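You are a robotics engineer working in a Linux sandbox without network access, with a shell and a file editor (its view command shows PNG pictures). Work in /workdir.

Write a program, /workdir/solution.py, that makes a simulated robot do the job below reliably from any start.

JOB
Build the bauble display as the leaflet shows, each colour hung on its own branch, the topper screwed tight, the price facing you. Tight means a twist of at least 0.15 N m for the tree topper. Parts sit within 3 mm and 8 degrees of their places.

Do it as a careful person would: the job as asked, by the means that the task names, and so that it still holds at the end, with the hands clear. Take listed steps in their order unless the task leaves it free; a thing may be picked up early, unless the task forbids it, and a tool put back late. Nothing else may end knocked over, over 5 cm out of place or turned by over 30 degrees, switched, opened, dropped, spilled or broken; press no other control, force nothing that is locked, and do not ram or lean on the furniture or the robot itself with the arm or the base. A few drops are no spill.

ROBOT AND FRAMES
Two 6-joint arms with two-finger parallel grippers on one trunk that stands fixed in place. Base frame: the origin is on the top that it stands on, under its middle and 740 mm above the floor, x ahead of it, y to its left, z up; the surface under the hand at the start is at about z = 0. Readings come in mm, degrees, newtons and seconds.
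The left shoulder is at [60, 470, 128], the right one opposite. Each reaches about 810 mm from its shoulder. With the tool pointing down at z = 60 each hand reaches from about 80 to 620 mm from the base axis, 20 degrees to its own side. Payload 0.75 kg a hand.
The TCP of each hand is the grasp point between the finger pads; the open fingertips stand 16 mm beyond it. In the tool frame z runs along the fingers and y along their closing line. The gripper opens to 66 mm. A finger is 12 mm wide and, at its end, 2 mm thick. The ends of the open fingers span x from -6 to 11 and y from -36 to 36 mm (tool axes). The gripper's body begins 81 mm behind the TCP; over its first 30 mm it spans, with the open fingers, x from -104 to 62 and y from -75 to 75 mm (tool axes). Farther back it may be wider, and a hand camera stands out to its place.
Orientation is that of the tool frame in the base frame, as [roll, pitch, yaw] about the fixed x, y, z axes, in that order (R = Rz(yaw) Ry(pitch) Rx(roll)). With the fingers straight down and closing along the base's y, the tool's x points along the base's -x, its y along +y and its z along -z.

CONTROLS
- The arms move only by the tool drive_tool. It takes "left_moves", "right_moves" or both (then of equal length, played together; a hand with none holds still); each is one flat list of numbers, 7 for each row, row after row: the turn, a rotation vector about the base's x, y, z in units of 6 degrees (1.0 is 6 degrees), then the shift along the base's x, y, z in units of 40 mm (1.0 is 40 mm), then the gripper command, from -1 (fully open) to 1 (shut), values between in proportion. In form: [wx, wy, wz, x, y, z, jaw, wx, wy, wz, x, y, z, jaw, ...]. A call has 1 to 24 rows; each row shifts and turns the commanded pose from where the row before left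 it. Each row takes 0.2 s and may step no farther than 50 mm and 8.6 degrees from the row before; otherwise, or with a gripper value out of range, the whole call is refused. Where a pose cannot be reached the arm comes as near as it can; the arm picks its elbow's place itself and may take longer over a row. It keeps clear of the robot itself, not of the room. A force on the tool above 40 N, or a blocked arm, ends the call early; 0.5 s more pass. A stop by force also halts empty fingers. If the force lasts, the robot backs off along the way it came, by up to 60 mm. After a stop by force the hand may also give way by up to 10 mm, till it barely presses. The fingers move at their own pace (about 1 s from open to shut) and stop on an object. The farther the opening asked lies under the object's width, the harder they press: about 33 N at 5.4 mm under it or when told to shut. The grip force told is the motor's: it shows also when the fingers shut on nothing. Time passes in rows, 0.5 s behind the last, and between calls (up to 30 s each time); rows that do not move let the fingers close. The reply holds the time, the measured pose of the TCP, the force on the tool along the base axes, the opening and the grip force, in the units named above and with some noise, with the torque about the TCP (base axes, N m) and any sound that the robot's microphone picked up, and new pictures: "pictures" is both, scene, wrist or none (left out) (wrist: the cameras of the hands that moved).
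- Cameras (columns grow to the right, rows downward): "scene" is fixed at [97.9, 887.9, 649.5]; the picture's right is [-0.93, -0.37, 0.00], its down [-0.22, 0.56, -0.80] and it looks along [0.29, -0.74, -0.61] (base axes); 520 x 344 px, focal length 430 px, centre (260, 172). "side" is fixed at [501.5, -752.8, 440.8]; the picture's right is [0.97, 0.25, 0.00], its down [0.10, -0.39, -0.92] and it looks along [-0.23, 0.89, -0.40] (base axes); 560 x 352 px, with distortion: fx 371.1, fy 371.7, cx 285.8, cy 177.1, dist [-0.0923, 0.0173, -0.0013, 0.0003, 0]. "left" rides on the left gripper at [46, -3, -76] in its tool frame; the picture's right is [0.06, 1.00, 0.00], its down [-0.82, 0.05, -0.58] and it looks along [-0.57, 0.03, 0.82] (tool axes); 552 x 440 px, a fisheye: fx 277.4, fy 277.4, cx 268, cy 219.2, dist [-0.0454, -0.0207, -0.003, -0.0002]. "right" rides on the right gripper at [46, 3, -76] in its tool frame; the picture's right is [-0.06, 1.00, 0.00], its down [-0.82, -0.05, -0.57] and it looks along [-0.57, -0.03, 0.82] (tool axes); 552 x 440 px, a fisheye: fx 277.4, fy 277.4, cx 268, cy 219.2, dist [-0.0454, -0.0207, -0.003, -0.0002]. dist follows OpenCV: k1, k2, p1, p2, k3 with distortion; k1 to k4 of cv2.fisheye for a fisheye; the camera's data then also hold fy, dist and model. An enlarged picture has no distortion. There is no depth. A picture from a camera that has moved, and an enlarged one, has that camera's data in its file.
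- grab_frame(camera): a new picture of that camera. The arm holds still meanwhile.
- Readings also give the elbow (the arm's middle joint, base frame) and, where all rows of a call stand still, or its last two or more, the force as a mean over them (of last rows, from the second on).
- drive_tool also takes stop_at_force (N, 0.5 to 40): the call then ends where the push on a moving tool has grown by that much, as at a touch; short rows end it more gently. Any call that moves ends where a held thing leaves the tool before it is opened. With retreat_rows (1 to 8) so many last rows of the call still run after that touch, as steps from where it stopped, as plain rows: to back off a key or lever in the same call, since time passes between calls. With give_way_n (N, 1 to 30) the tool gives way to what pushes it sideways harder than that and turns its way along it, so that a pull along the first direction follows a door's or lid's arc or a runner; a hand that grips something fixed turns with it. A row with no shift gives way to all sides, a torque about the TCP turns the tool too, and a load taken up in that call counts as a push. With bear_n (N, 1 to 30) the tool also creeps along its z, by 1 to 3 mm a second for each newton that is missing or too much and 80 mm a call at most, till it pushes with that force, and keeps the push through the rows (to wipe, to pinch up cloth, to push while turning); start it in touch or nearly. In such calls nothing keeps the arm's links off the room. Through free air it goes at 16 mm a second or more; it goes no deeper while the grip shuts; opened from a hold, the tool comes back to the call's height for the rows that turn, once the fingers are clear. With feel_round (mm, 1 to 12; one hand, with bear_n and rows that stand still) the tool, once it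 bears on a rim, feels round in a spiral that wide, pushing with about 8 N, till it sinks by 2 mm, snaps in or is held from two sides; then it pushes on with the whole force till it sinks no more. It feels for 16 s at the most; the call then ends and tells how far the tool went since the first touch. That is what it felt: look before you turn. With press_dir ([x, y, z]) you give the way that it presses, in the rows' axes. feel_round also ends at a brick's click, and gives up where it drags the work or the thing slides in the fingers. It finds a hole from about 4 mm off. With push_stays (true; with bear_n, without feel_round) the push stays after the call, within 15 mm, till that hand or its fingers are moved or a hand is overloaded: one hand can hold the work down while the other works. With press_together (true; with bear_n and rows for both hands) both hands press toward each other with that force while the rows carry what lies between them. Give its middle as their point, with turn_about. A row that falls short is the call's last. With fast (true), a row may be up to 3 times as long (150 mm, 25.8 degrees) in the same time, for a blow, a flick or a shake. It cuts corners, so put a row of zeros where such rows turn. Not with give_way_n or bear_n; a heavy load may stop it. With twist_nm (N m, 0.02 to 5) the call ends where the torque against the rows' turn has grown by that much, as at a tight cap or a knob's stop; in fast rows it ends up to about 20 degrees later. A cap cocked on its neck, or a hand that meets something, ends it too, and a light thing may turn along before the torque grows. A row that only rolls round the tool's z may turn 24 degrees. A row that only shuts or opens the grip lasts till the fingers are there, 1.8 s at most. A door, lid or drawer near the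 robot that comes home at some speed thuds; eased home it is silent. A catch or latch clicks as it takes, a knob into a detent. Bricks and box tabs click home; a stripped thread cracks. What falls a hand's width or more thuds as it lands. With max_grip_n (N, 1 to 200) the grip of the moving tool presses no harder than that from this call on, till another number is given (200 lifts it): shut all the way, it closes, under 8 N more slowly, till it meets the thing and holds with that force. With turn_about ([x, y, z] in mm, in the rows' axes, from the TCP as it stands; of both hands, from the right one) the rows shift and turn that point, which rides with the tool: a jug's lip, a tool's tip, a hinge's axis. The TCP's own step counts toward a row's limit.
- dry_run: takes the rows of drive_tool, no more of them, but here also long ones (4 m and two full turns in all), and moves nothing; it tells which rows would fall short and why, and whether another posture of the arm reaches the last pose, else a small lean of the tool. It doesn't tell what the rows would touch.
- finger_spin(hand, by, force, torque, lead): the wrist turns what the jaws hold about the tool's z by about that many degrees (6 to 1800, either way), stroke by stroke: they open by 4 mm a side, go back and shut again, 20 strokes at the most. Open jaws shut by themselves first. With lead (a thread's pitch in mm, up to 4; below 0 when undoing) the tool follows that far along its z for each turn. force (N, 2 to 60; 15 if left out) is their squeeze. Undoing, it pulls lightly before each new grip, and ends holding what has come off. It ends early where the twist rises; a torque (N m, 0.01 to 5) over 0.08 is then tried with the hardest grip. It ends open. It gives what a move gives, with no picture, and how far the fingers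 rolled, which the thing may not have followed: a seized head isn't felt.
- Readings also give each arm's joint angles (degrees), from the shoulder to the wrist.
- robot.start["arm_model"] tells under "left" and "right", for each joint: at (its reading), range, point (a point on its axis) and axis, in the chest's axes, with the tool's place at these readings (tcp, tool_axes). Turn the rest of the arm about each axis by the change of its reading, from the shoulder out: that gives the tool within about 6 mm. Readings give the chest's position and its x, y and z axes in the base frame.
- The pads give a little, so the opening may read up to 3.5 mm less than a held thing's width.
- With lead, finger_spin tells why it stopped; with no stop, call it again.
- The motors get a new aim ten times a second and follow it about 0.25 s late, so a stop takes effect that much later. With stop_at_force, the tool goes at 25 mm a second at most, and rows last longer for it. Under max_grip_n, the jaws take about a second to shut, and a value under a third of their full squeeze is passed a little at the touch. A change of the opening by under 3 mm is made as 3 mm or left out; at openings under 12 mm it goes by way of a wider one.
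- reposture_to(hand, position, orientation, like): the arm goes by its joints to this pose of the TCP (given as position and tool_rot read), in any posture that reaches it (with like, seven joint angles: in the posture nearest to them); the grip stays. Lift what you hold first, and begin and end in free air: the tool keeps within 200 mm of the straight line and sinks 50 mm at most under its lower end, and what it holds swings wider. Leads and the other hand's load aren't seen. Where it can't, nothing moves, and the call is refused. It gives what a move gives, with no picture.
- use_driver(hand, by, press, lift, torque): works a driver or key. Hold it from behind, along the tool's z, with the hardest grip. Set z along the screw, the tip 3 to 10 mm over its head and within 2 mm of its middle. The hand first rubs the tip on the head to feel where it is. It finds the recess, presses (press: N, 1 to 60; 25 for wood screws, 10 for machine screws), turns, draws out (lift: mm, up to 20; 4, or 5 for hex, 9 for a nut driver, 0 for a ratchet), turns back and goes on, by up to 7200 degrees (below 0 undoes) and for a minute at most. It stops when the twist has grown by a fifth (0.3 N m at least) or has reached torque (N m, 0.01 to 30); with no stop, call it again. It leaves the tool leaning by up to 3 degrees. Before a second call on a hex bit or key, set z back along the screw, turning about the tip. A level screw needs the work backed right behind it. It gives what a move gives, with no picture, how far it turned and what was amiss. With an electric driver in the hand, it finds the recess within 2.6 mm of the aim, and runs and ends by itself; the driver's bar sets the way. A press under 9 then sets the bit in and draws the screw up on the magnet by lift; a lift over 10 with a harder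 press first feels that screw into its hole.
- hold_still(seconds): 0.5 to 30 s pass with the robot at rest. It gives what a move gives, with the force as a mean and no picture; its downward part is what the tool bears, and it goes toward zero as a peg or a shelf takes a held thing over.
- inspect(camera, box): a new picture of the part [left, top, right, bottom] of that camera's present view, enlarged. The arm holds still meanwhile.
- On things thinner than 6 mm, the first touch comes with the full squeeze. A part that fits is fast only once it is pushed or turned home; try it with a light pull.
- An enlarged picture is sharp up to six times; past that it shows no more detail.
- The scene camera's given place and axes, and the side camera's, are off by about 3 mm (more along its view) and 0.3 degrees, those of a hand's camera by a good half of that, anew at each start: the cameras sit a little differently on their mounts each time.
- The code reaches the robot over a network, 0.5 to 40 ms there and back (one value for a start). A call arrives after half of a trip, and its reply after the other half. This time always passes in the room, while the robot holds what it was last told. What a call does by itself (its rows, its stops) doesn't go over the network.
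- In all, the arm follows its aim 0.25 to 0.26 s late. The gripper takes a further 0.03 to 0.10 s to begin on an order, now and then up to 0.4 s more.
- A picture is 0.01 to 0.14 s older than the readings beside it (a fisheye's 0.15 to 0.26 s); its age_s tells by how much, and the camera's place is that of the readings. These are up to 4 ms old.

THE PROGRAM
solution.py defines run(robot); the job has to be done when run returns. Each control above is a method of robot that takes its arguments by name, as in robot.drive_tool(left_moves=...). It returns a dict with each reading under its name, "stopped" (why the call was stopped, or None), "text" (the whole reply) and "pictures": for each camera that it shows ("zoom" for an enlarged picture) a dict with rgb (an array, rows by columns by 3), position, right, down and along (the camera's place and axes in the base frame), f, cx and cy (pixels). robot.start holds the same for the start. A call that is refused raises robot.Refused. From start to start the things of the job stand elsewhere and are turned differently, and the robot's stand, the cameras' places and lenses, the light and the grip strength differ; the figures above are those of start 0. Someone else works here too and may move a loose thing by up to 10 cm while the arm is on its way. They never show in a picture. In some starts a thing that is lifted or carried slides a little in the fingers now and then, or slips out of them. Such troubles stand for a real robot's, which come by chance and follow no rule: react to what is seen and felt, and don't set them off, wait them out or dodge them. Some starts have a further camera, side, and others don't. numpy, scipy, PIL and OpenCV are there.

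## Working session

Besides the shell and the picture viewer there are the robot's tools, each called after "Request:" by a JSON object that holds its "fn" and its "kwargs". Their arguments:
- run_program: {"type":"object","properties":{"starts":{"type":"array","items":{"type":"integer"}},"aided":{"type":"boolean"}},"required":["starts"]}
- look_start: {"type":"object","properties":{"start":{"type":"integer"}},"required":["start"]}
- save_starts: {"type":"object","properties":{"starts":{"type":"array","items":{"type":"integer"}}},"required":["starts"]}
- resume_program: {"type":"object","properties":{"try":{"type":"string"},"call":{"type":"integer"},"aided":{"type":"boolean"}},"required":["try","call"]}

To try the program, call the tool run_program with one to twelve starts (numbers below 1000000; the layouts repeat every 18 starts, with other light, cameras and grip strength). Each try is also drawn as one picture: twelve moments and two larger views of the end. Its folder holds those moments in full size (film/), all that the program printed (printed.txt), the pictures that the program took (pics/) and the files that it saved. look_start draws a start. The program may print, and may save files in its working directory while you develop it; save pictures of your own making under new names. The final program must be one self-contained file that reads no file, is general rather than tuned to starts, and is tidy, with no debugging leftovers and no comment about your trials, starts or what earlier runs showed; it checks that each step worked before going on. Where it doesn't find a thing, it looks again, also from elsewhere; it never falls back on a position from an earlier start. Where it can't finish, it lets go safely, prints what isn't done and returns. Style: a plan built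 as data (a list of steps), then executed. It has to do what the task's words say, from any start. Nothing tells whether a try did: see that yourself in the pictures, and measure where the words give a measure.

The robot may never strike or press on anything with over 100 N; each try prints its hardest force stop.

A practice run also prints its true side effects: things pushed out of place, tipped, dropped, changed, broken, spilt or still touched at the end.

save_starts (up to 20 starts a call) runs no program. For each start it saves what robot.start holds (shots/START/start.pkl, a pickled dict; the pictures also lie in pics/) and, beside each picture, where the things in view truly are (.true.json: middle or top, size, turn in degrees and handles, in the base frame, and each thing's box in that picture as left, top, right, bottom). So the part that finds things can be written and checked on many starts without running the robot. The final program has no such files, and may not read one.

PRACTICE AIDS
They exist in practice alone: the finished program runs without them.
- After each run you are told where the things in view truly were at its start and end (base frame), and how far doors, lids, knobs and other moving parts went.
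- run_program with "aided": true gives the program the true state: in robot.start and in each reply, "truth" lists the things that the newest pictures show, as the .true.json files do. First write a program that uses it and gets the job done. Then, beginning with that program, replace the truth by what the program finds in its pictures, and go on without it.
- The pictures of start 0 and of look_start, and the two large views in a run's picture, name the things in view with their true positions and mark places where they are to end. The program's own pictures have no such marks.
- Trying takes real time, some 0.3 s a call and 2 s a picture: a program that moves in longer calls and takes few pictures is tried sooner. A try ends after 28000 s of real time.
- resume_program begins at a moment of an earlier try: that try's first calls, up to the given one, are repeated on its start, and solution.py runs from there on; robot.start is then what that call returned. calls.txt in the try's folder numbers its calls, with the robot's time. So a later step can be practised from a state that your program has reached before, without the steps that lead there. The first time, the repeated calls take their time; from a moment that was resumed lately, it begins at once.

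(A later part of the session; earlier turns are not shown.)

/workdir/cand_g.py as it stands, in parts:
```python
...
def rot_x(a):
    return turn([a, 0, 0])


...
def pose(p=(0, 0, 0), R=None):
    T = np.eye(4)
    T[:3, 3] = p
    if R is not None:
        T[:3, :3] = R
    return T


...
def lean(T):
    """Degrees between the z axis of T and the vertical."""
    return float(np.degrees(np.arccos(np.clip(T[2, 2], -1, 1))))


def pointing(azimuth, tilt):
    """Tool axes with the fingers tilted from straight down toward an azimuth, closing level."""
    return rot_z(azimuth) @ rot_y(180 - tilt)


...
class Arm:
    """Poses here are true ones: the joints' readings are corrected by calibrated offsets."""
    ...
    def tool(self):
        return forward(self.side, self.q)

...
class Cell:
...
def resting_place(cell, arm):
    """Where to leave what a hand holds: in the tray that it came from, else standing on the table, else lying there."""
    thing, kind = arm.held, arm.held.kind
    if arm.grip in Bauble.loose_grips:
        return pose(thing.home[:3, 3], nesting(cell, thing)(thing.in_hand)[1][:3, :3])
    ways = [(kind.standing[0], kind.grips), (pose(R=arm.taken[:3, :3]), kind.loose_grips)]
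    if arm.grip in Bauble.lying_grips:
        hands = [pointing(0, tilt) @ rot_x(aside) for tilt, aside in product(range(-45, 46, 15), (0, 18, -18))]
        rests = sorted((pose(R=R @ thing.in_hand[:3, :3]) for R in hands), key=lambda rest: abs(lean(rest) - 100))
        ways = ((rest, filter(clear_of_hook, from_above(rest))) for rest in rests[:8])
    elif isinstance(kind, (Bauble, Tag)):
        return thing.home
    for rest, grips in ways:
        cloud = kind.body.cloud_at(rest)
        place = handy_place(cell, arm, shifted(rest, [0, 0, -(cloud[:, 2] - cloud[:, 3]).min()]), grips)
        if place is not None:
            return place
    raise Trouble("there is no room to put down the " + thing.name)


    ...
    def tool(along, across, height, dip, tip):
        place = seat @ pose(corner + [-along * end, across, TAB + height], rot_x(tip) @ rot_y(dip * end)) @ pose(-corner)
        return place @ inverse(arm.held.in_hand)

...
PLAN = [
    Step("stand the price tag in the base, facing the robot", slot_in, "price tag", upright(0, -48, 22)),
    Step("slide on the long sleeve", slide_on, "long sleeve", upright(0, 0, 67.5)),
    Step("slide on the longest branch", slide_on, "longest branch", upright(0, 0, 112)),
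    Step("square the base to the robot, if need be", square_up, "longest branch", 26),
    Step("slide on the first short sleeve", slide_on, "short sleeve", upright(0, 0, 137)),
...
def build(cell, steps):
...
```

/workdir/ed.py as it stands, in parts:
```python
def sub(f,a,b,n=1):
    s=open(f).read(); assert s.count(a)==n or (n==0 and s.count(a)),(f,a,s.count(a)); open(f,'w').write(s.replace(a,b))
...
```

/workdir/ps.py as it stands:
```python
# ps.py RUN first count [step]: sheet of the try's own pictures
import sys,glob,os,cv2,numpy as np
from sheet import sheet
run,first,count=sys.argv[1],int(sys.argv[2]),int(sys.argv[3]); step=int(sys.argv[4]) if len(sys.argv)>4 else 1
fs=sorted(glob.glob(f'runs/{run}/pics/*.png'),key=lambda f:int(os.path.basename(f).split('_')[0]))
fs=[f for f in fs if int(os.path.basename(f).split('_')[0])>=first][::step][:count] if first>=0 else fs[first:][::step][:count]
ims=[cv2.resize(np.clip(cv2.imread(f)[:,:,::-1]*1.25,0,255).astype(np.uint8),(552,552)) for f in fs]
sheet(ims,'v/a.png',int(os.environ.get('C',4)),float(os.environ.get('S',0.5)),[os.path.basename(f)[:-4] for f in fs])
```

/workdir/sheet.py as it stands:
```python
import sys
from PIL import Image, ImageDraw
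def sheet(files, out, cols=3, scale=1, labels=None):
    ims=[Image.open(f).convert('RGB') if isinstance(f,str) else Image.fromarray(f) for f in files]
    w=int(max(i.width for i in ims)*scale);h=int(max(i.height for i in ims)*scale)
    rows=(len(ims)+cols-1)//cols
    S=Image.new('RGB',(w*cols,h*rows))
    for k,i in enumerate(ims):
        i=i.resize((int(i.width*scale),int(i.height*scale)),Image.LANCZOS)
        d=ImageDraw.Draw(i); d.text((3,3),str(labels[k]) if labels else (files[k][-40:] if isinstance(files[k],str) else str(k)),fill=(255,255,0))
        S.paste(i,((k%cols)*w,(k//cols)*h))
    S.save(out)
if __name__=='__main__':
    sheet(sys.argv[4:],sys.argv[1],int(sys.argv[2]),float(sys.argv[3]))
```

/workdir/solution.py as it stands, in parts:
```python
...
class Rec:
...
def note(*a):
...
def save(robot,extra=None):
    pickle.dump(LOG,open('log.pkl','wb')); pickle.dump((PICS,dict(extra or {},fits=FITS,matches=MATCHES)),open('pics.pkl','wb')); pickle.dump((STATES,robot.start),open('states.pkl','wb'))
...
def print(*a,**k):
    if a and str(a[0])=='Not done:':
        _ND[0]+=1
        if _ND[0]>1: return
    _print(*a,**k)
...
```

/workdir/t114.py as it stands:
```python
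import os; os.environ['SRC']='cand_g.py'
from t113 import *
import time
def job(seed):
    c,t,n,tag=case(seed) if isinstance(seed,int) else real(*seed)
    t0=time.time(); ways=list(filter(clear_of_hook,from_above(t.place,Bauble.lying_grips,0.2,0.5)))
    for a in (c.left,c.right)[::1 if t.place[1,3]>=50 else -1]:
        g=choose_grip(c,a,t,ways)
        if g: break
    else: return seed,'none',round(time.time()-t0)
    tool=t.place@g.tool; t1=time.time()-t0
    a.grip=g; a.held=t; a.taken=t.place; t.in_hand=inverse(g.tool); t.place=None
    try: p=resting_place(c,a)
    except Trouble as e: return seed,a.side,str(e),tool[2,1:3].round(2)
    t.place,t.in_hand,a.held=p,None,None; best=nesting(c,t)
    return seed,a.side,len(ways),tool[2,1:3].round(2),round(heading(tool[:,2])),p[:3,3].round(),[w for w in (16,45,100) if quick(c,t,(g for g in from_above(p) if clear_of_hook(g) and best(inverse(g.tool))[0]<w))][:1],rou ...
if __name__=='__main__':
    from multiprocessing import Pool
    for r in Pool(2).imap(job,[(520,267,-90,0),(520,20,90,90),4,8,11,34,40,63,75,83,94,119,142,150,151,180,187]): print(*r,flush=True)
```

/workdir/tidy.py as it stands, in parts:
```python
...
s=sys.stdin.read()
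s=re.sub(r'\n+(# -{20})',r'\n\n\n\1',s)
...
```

```bash
cd /workdir; grep -v "match\|view base" runs/067_start13958/notes.txt | cut -c1-200 | head -120; C=8 S=0.42 python ps.py 067_start13958 1375 64
```

```text
71 base in sup 0.36/72 [388.4 147.5] -79.1
72 base in sup 0.52/54 [389.1 140.5] -79.1
75 MISS None
78 FOUND pink bauble [509.4 266.2 21.1] 0.0
85 study pic6,7 [510.9 266.0 21.2] 104.6
85 == mark ready
99 take pink bauble [-2.0 0.0 -0.2] 38.4
102 dry l pink bauble [320.0 -170.0] 8 104
166 FOUND pink bauble [320.2 -172.2 16.5] 0.0
173 study pic26,27 [320.2 -173.3 18.8] 105.9
225 FOUND pink bauble [320.5 -172.7 15.5] 0.0
232 study pic43,44 [320.2 -173.0 19.1] 106.3
247 take pink bauble [-0.0 0.7 0.2] 38.4
250 dry l pink bauble [335.0 400.0] 148 98
267 FOUND pink bauble [337.8 401.5 20.1] 0.0
273 study pic50,51 [335.5 401.1 26.4] 97.6
286 take pink bauble [-0.3 0.1 -0.9] 38.4
289 dry l pink bauble [335.0 400.0] 52 10
303 FOUND pink bauble [338.4 400.9 18.9] 0.0
309 study pic57,58 [336.5 400.0 24.1] 10.4
317 FOUND pink bauble [338.4 400.9 19.2] 0.0
323 study pic61,62 [336.6 399.7 23.7] 11.6
336 take pink bauble [0.2 0.4 -0.1] 38.4
339 dry l pink bauble [335.0 400.0] 87 0
352 FOUND pink bauble [337.6 400.5 18.5] 0.0
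358 study pic68,69 [334.1 400.2 28.5] 20.5
372 take pink bauble [0.0 0.7 0.2] 38.4
375 dry l pink bauble [335.0 400.0] 88 0
389 FOUND pink bauble [336.7 401.1 21.7] 0.0
395 study pic75,76 [334.7 400.2 28.6] 5.8
410 take pink bauble [-0.8 0.1 0.5] 0.9
413 dry pi 9 -90
413 outward 0.0
416 rod -36.5 [10.2 37.3]
420 rod -0.2 [16.5 33.8]
426 rod 0.6 [-1.8 43.4]
430 hung 0.8 [0.1 -0.3 -0.2] -90
431 == mark s24
437 hung 0.4 [-0.2 -0.8 3.3] -90.0
437 REVIEW red bauble 65 0.4 3.3
437 == mark s25
442 hung 0.6 [0.1 -0.8 -3.3] -90.0
442 REVIEW red bauble -65 0.6 -3.3
442 == mark s26
447 hung -0.3 [-0.3 0.1 0.0] -90.0
447 REVIEW red bauble 122 -0.3 0.0
447 == mark s27
454 hung 0.6 [-0.2 0.3 0.4] -90.0
454 REVIEW red bauble -122 0.6 0.4
454 == mark s28
459 hung 0.9 [0.3 -0.8 -0.7] 90.0
459 REVIEW gold bauble 98 0.9 -0.7
459 == mark s29
464 hung -0.6 [0.4 -0.6 -0.1] 90.0
464 REVIEW gold bauble -98 -0.6 -0.1
464 == mark s30
468 hung -0.3 [0.2 0.2 -0.5] -90.0
468 REVIEW blue bauble 74 -0.3 -0.5
468 == mark s31
472 hung 0.3 [0.3 -0.1 -0.3] -90.0
472 REVIEW blue bauble -74 0.3 -0.3
472 == mark s32
475 hung 0.9 [0.5 -1.1 -0.1] -90.0
475 REVIEW pink bauble 50 0.9 -0.2
475 == mark s33
478 hung 0.7 [0.5 -1.1 -0.5] -90.0
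478 REVIEW pink bauble -50 0.7 -0.5
478 == mark s34
```

View /workdir/v/a.png

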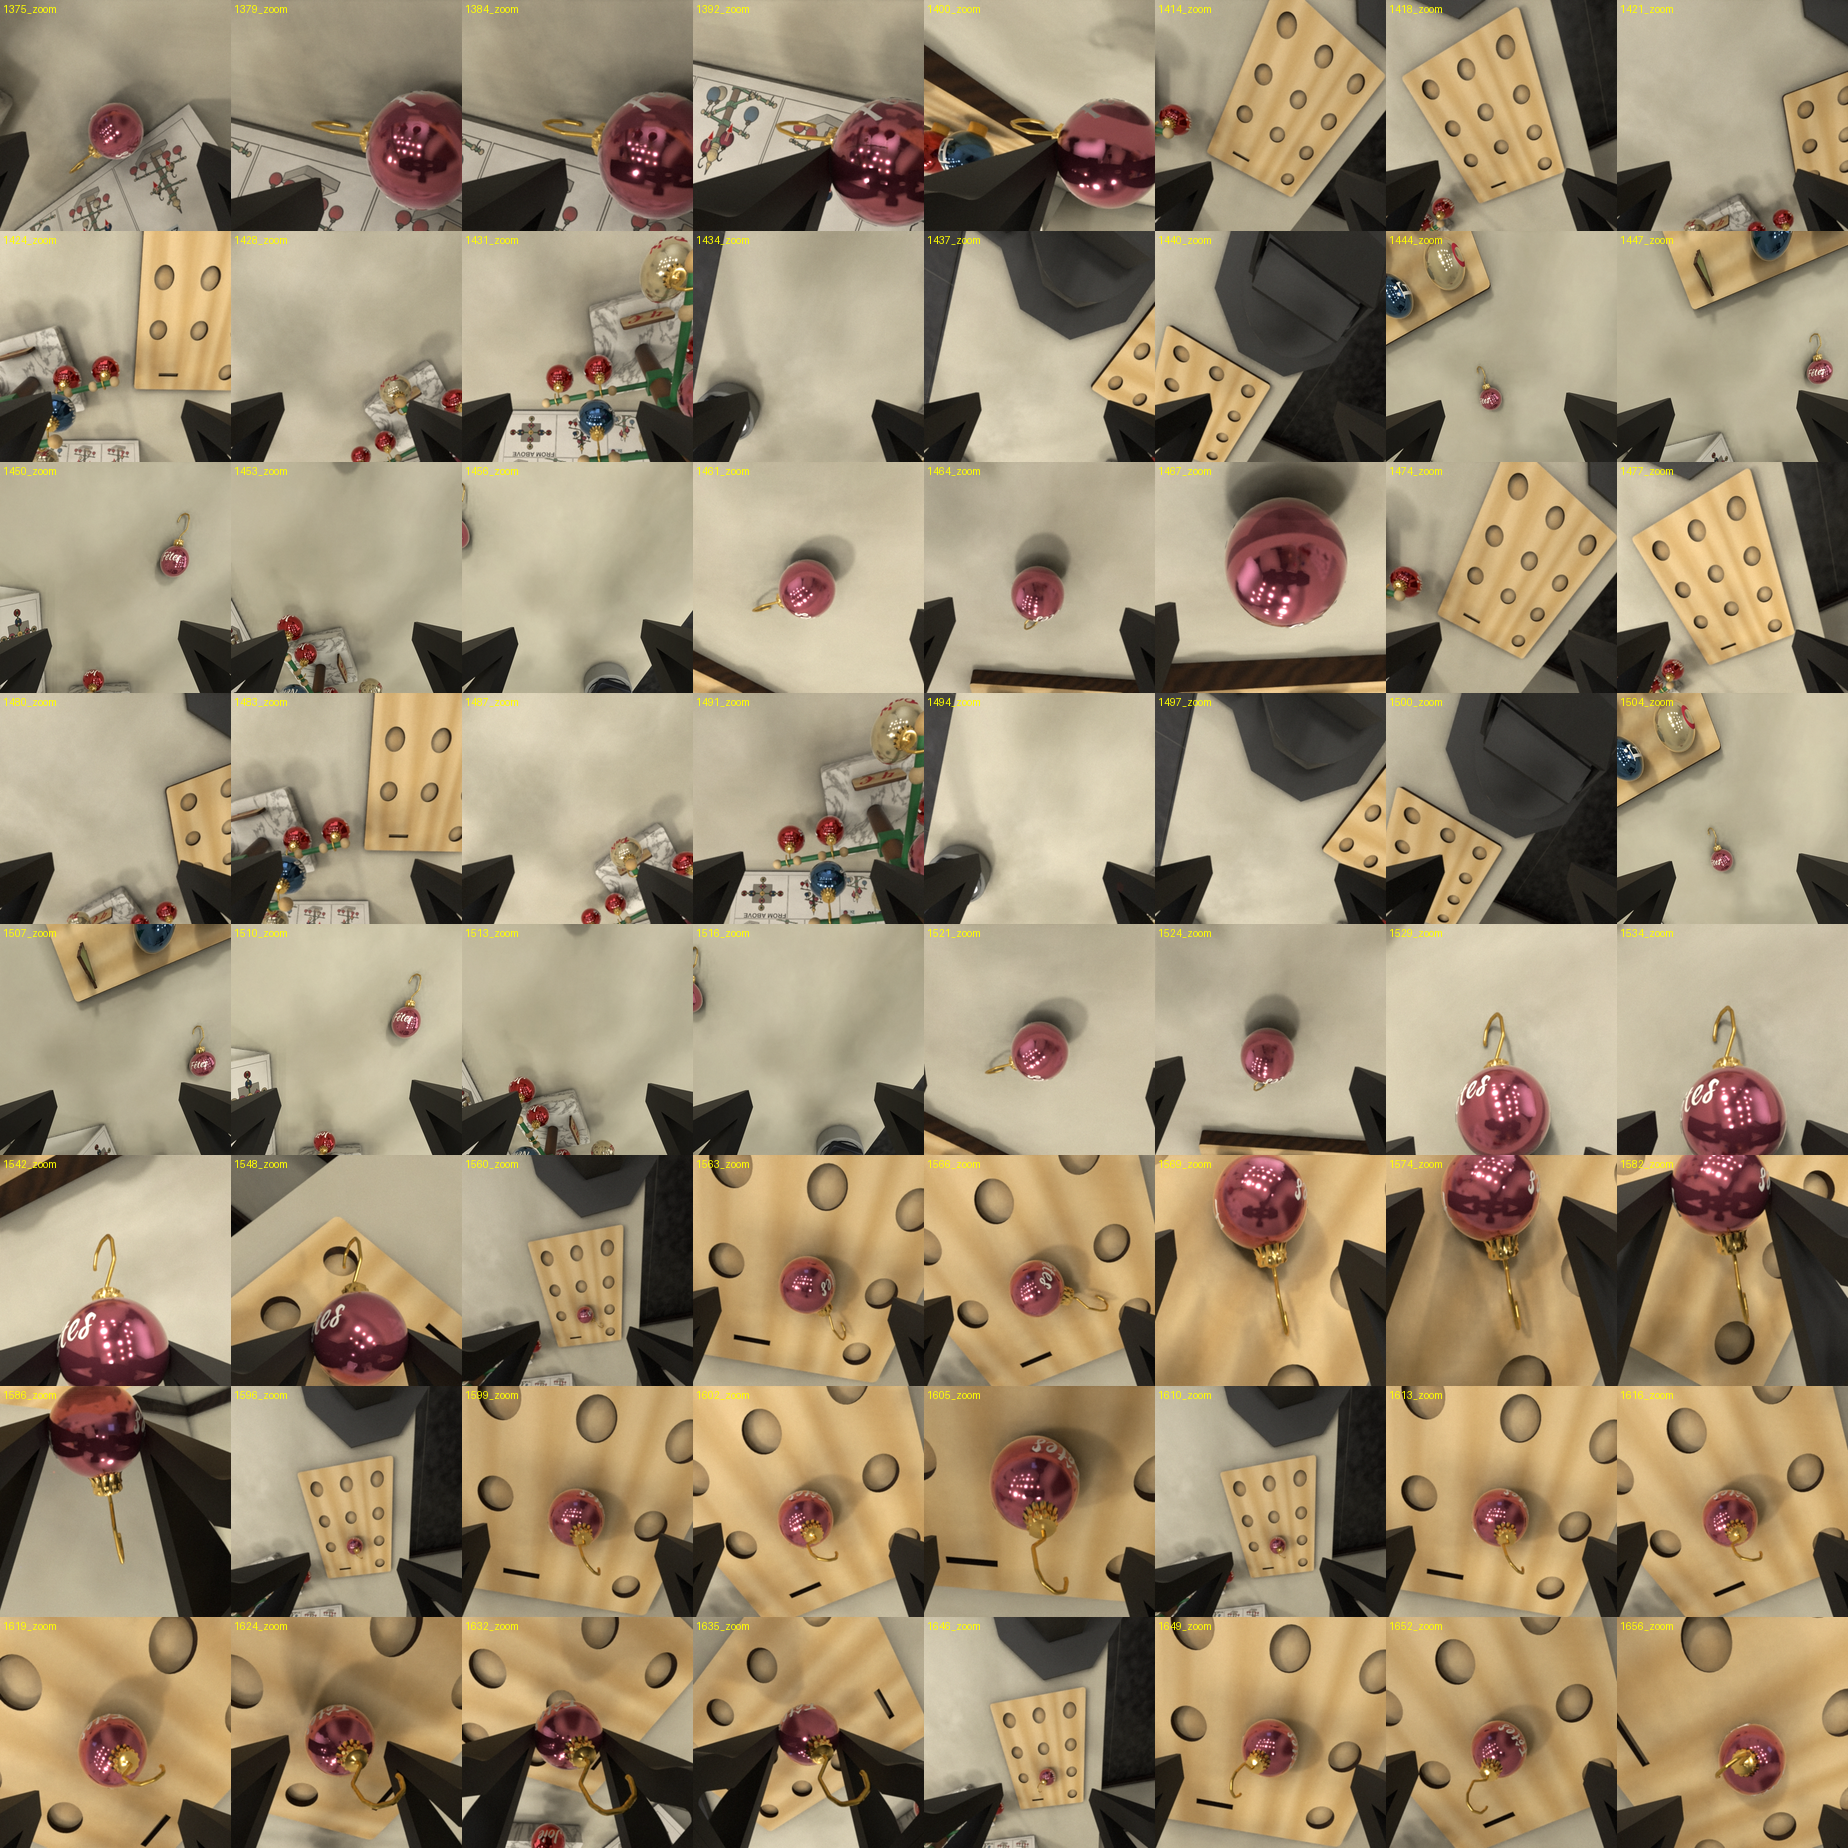

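```bash
cd /workdir && export OMP_NUM_THREADS=1 OPENBLAS_NUM_THREADS=1 && cat > /tmp/e4.py <<'E'
import sys; sys.path.insert(0,'/workdir')
from ed import sub
sub('src/g_hands.py','''        hands = [pointing(0, tilt) @ rot_x(aside) for tilt, aside in product(range(-45, 46, 15), (0, 18, -18))]
        rests = sorted((pose(R=R @ thing.in_hand[:3, :3]) for R in hands), key=lambda rest: abs(lean(rest) - 100))
''','''        hands = [pointing(0, tilt) @ rot_x(aside) for tilt, aside in product((15, 0, 30, -15, 45, -30), (0, 18, -18))]
        rests = sorted((pose(R=R @ thing.in_hand[:3, :3]) for R in hands), key=lambda rest: max(15, abs(lean(rest) - 97)))
''')
E
python /tmp/e4.py && ./mk.sh && python lint.py | tail -2; cp solution.py cand_g.py; timeout 400 python t114.py
cat > drop2.py <<'E'
DROPPED=set(); SEEN=[]; ARMED=[0]; CHOSEN=[]; DICE=[None]
_tr=Arm.travel; _dr=Arm.drive
def _drop(s):
    DROPPED.add(s.held); ARMED[0]=0; note('DROP',s.held.name,(s.tool@s.held.in_hand)[:3,3])
    s.opening=s.grip.opening; _dr(s,[],3); s.opening=0; _dr(s,[],1); _dr(s,[],3)
def travel(s,tool,room):
    if s.held and isinstance(s.held.kind,Bauble) and s.held not in SEEN: SEEN.append(s.held)
    ARMED[0]=bool(s.held in SEEN and SEEN.index(s.held) in CHOSEN and s.held not in DROPPED)
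    _tr(s,tool,room)
    if ARMED[0]: _drop(s)
def drive(s,aims,rest=0,**o):
    if ARMED[0] and len(aims)>3 and DICE[0].random()<0.6:
        _dr(s,aims[:DICE[0].integers(2,len(aims))]); _drop(s)
    return _dr(s,aims,rest,**o)
Arm.travel=travel; Arm.drive=drive
def run(robot):
    DICE[0]=np.random.default_rng(int(robot.start['pictures']['scene']['rgb'].sum())); CHOSEN.extend(DICE[0].choice(10,3,replace=False))
    robot=Rec(robot)
    try: build(Cell(robot),list(PLAN))
    except Exception: print(traceback.format_exc()[-700:])
    finally: save(robot)
E
./mk.sh drop2.py; cp -r src src_ctx14a; python -c "print([(s,s%18) for s in (15012,15121,15231,15340,15449,15558,15669,15778,15887,15997,16107,16216)])"
```

```text
undefined set()
lines 2391 longest 140 over 140: 0
(520, 267, -90, 0) left 1232 [-0.49 -0.82] -54 [200.  70.  23.] [16] 3 13
(520, 20, 90, 90) right 1280 [ 0.49 -0.75] 49 [200.  70.  22.] [16] 1 11
4 left 1245 [-0.31 -0.71] -65 [170. -50.  26.] [100] 3 20
8 left 1245 [-0.11 -0.91] 17 [200.  40.  20.] [16] 3 12
11 left 1280 [ 0.32 -0.93] -13 [170. 100.  20.] [100] 3 14
34 right 1280 [ 0.26 -0.7 ] 143 [230.  40.  20.] [45] 3 9
40 left 1245 [ 0.08 -0.9 ] 3 [200.  70.  20.] [45] 3 12
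63 left 1280 [-0.38 -0.93] 60 [ 230. -110.   22.] [100] 4 14
75 right 1197 [-0.13 -0.77] 81 [230.  70.  20.] [16] 2 8
83 left 1245 [-0.07 -0.44] -92 [ 260. -200.   20.] [16] 3 9
94 right 1245 [ 0.43 -0.42] 75 [230.  70.  20.] [45] 1 7
119 left 1197 [ 0.35 -0.79] -124 [200.  70.  20.] [45] 2 11
142 right 1197 [ 0.26 -0.56] 119 [230. 100.  20.] [16] 2 7
150 left 1245 [ 0.48 -0.64] -42 [320. -20.  34.] [100] 3 18
151 left 1280 [-0.44 -0.88] -77 [200. -20.  20.] [45] 2 12
180 right 1280 [-0.48 -0.62] 117 [170. 220.  20.] [100] 2 10
187 left 1245 [ 0.15 -0.8 ] -72 [170.  40.  24.] [45] 3 13
[(15012, 0), (15121, 1), (15231, 3), (15340, 4), (15449, 5), (15558, 6), (15669, 9), (15778, 10), (15887, 11), (15997, 13), (16107, 15), (16216, 16)]
```

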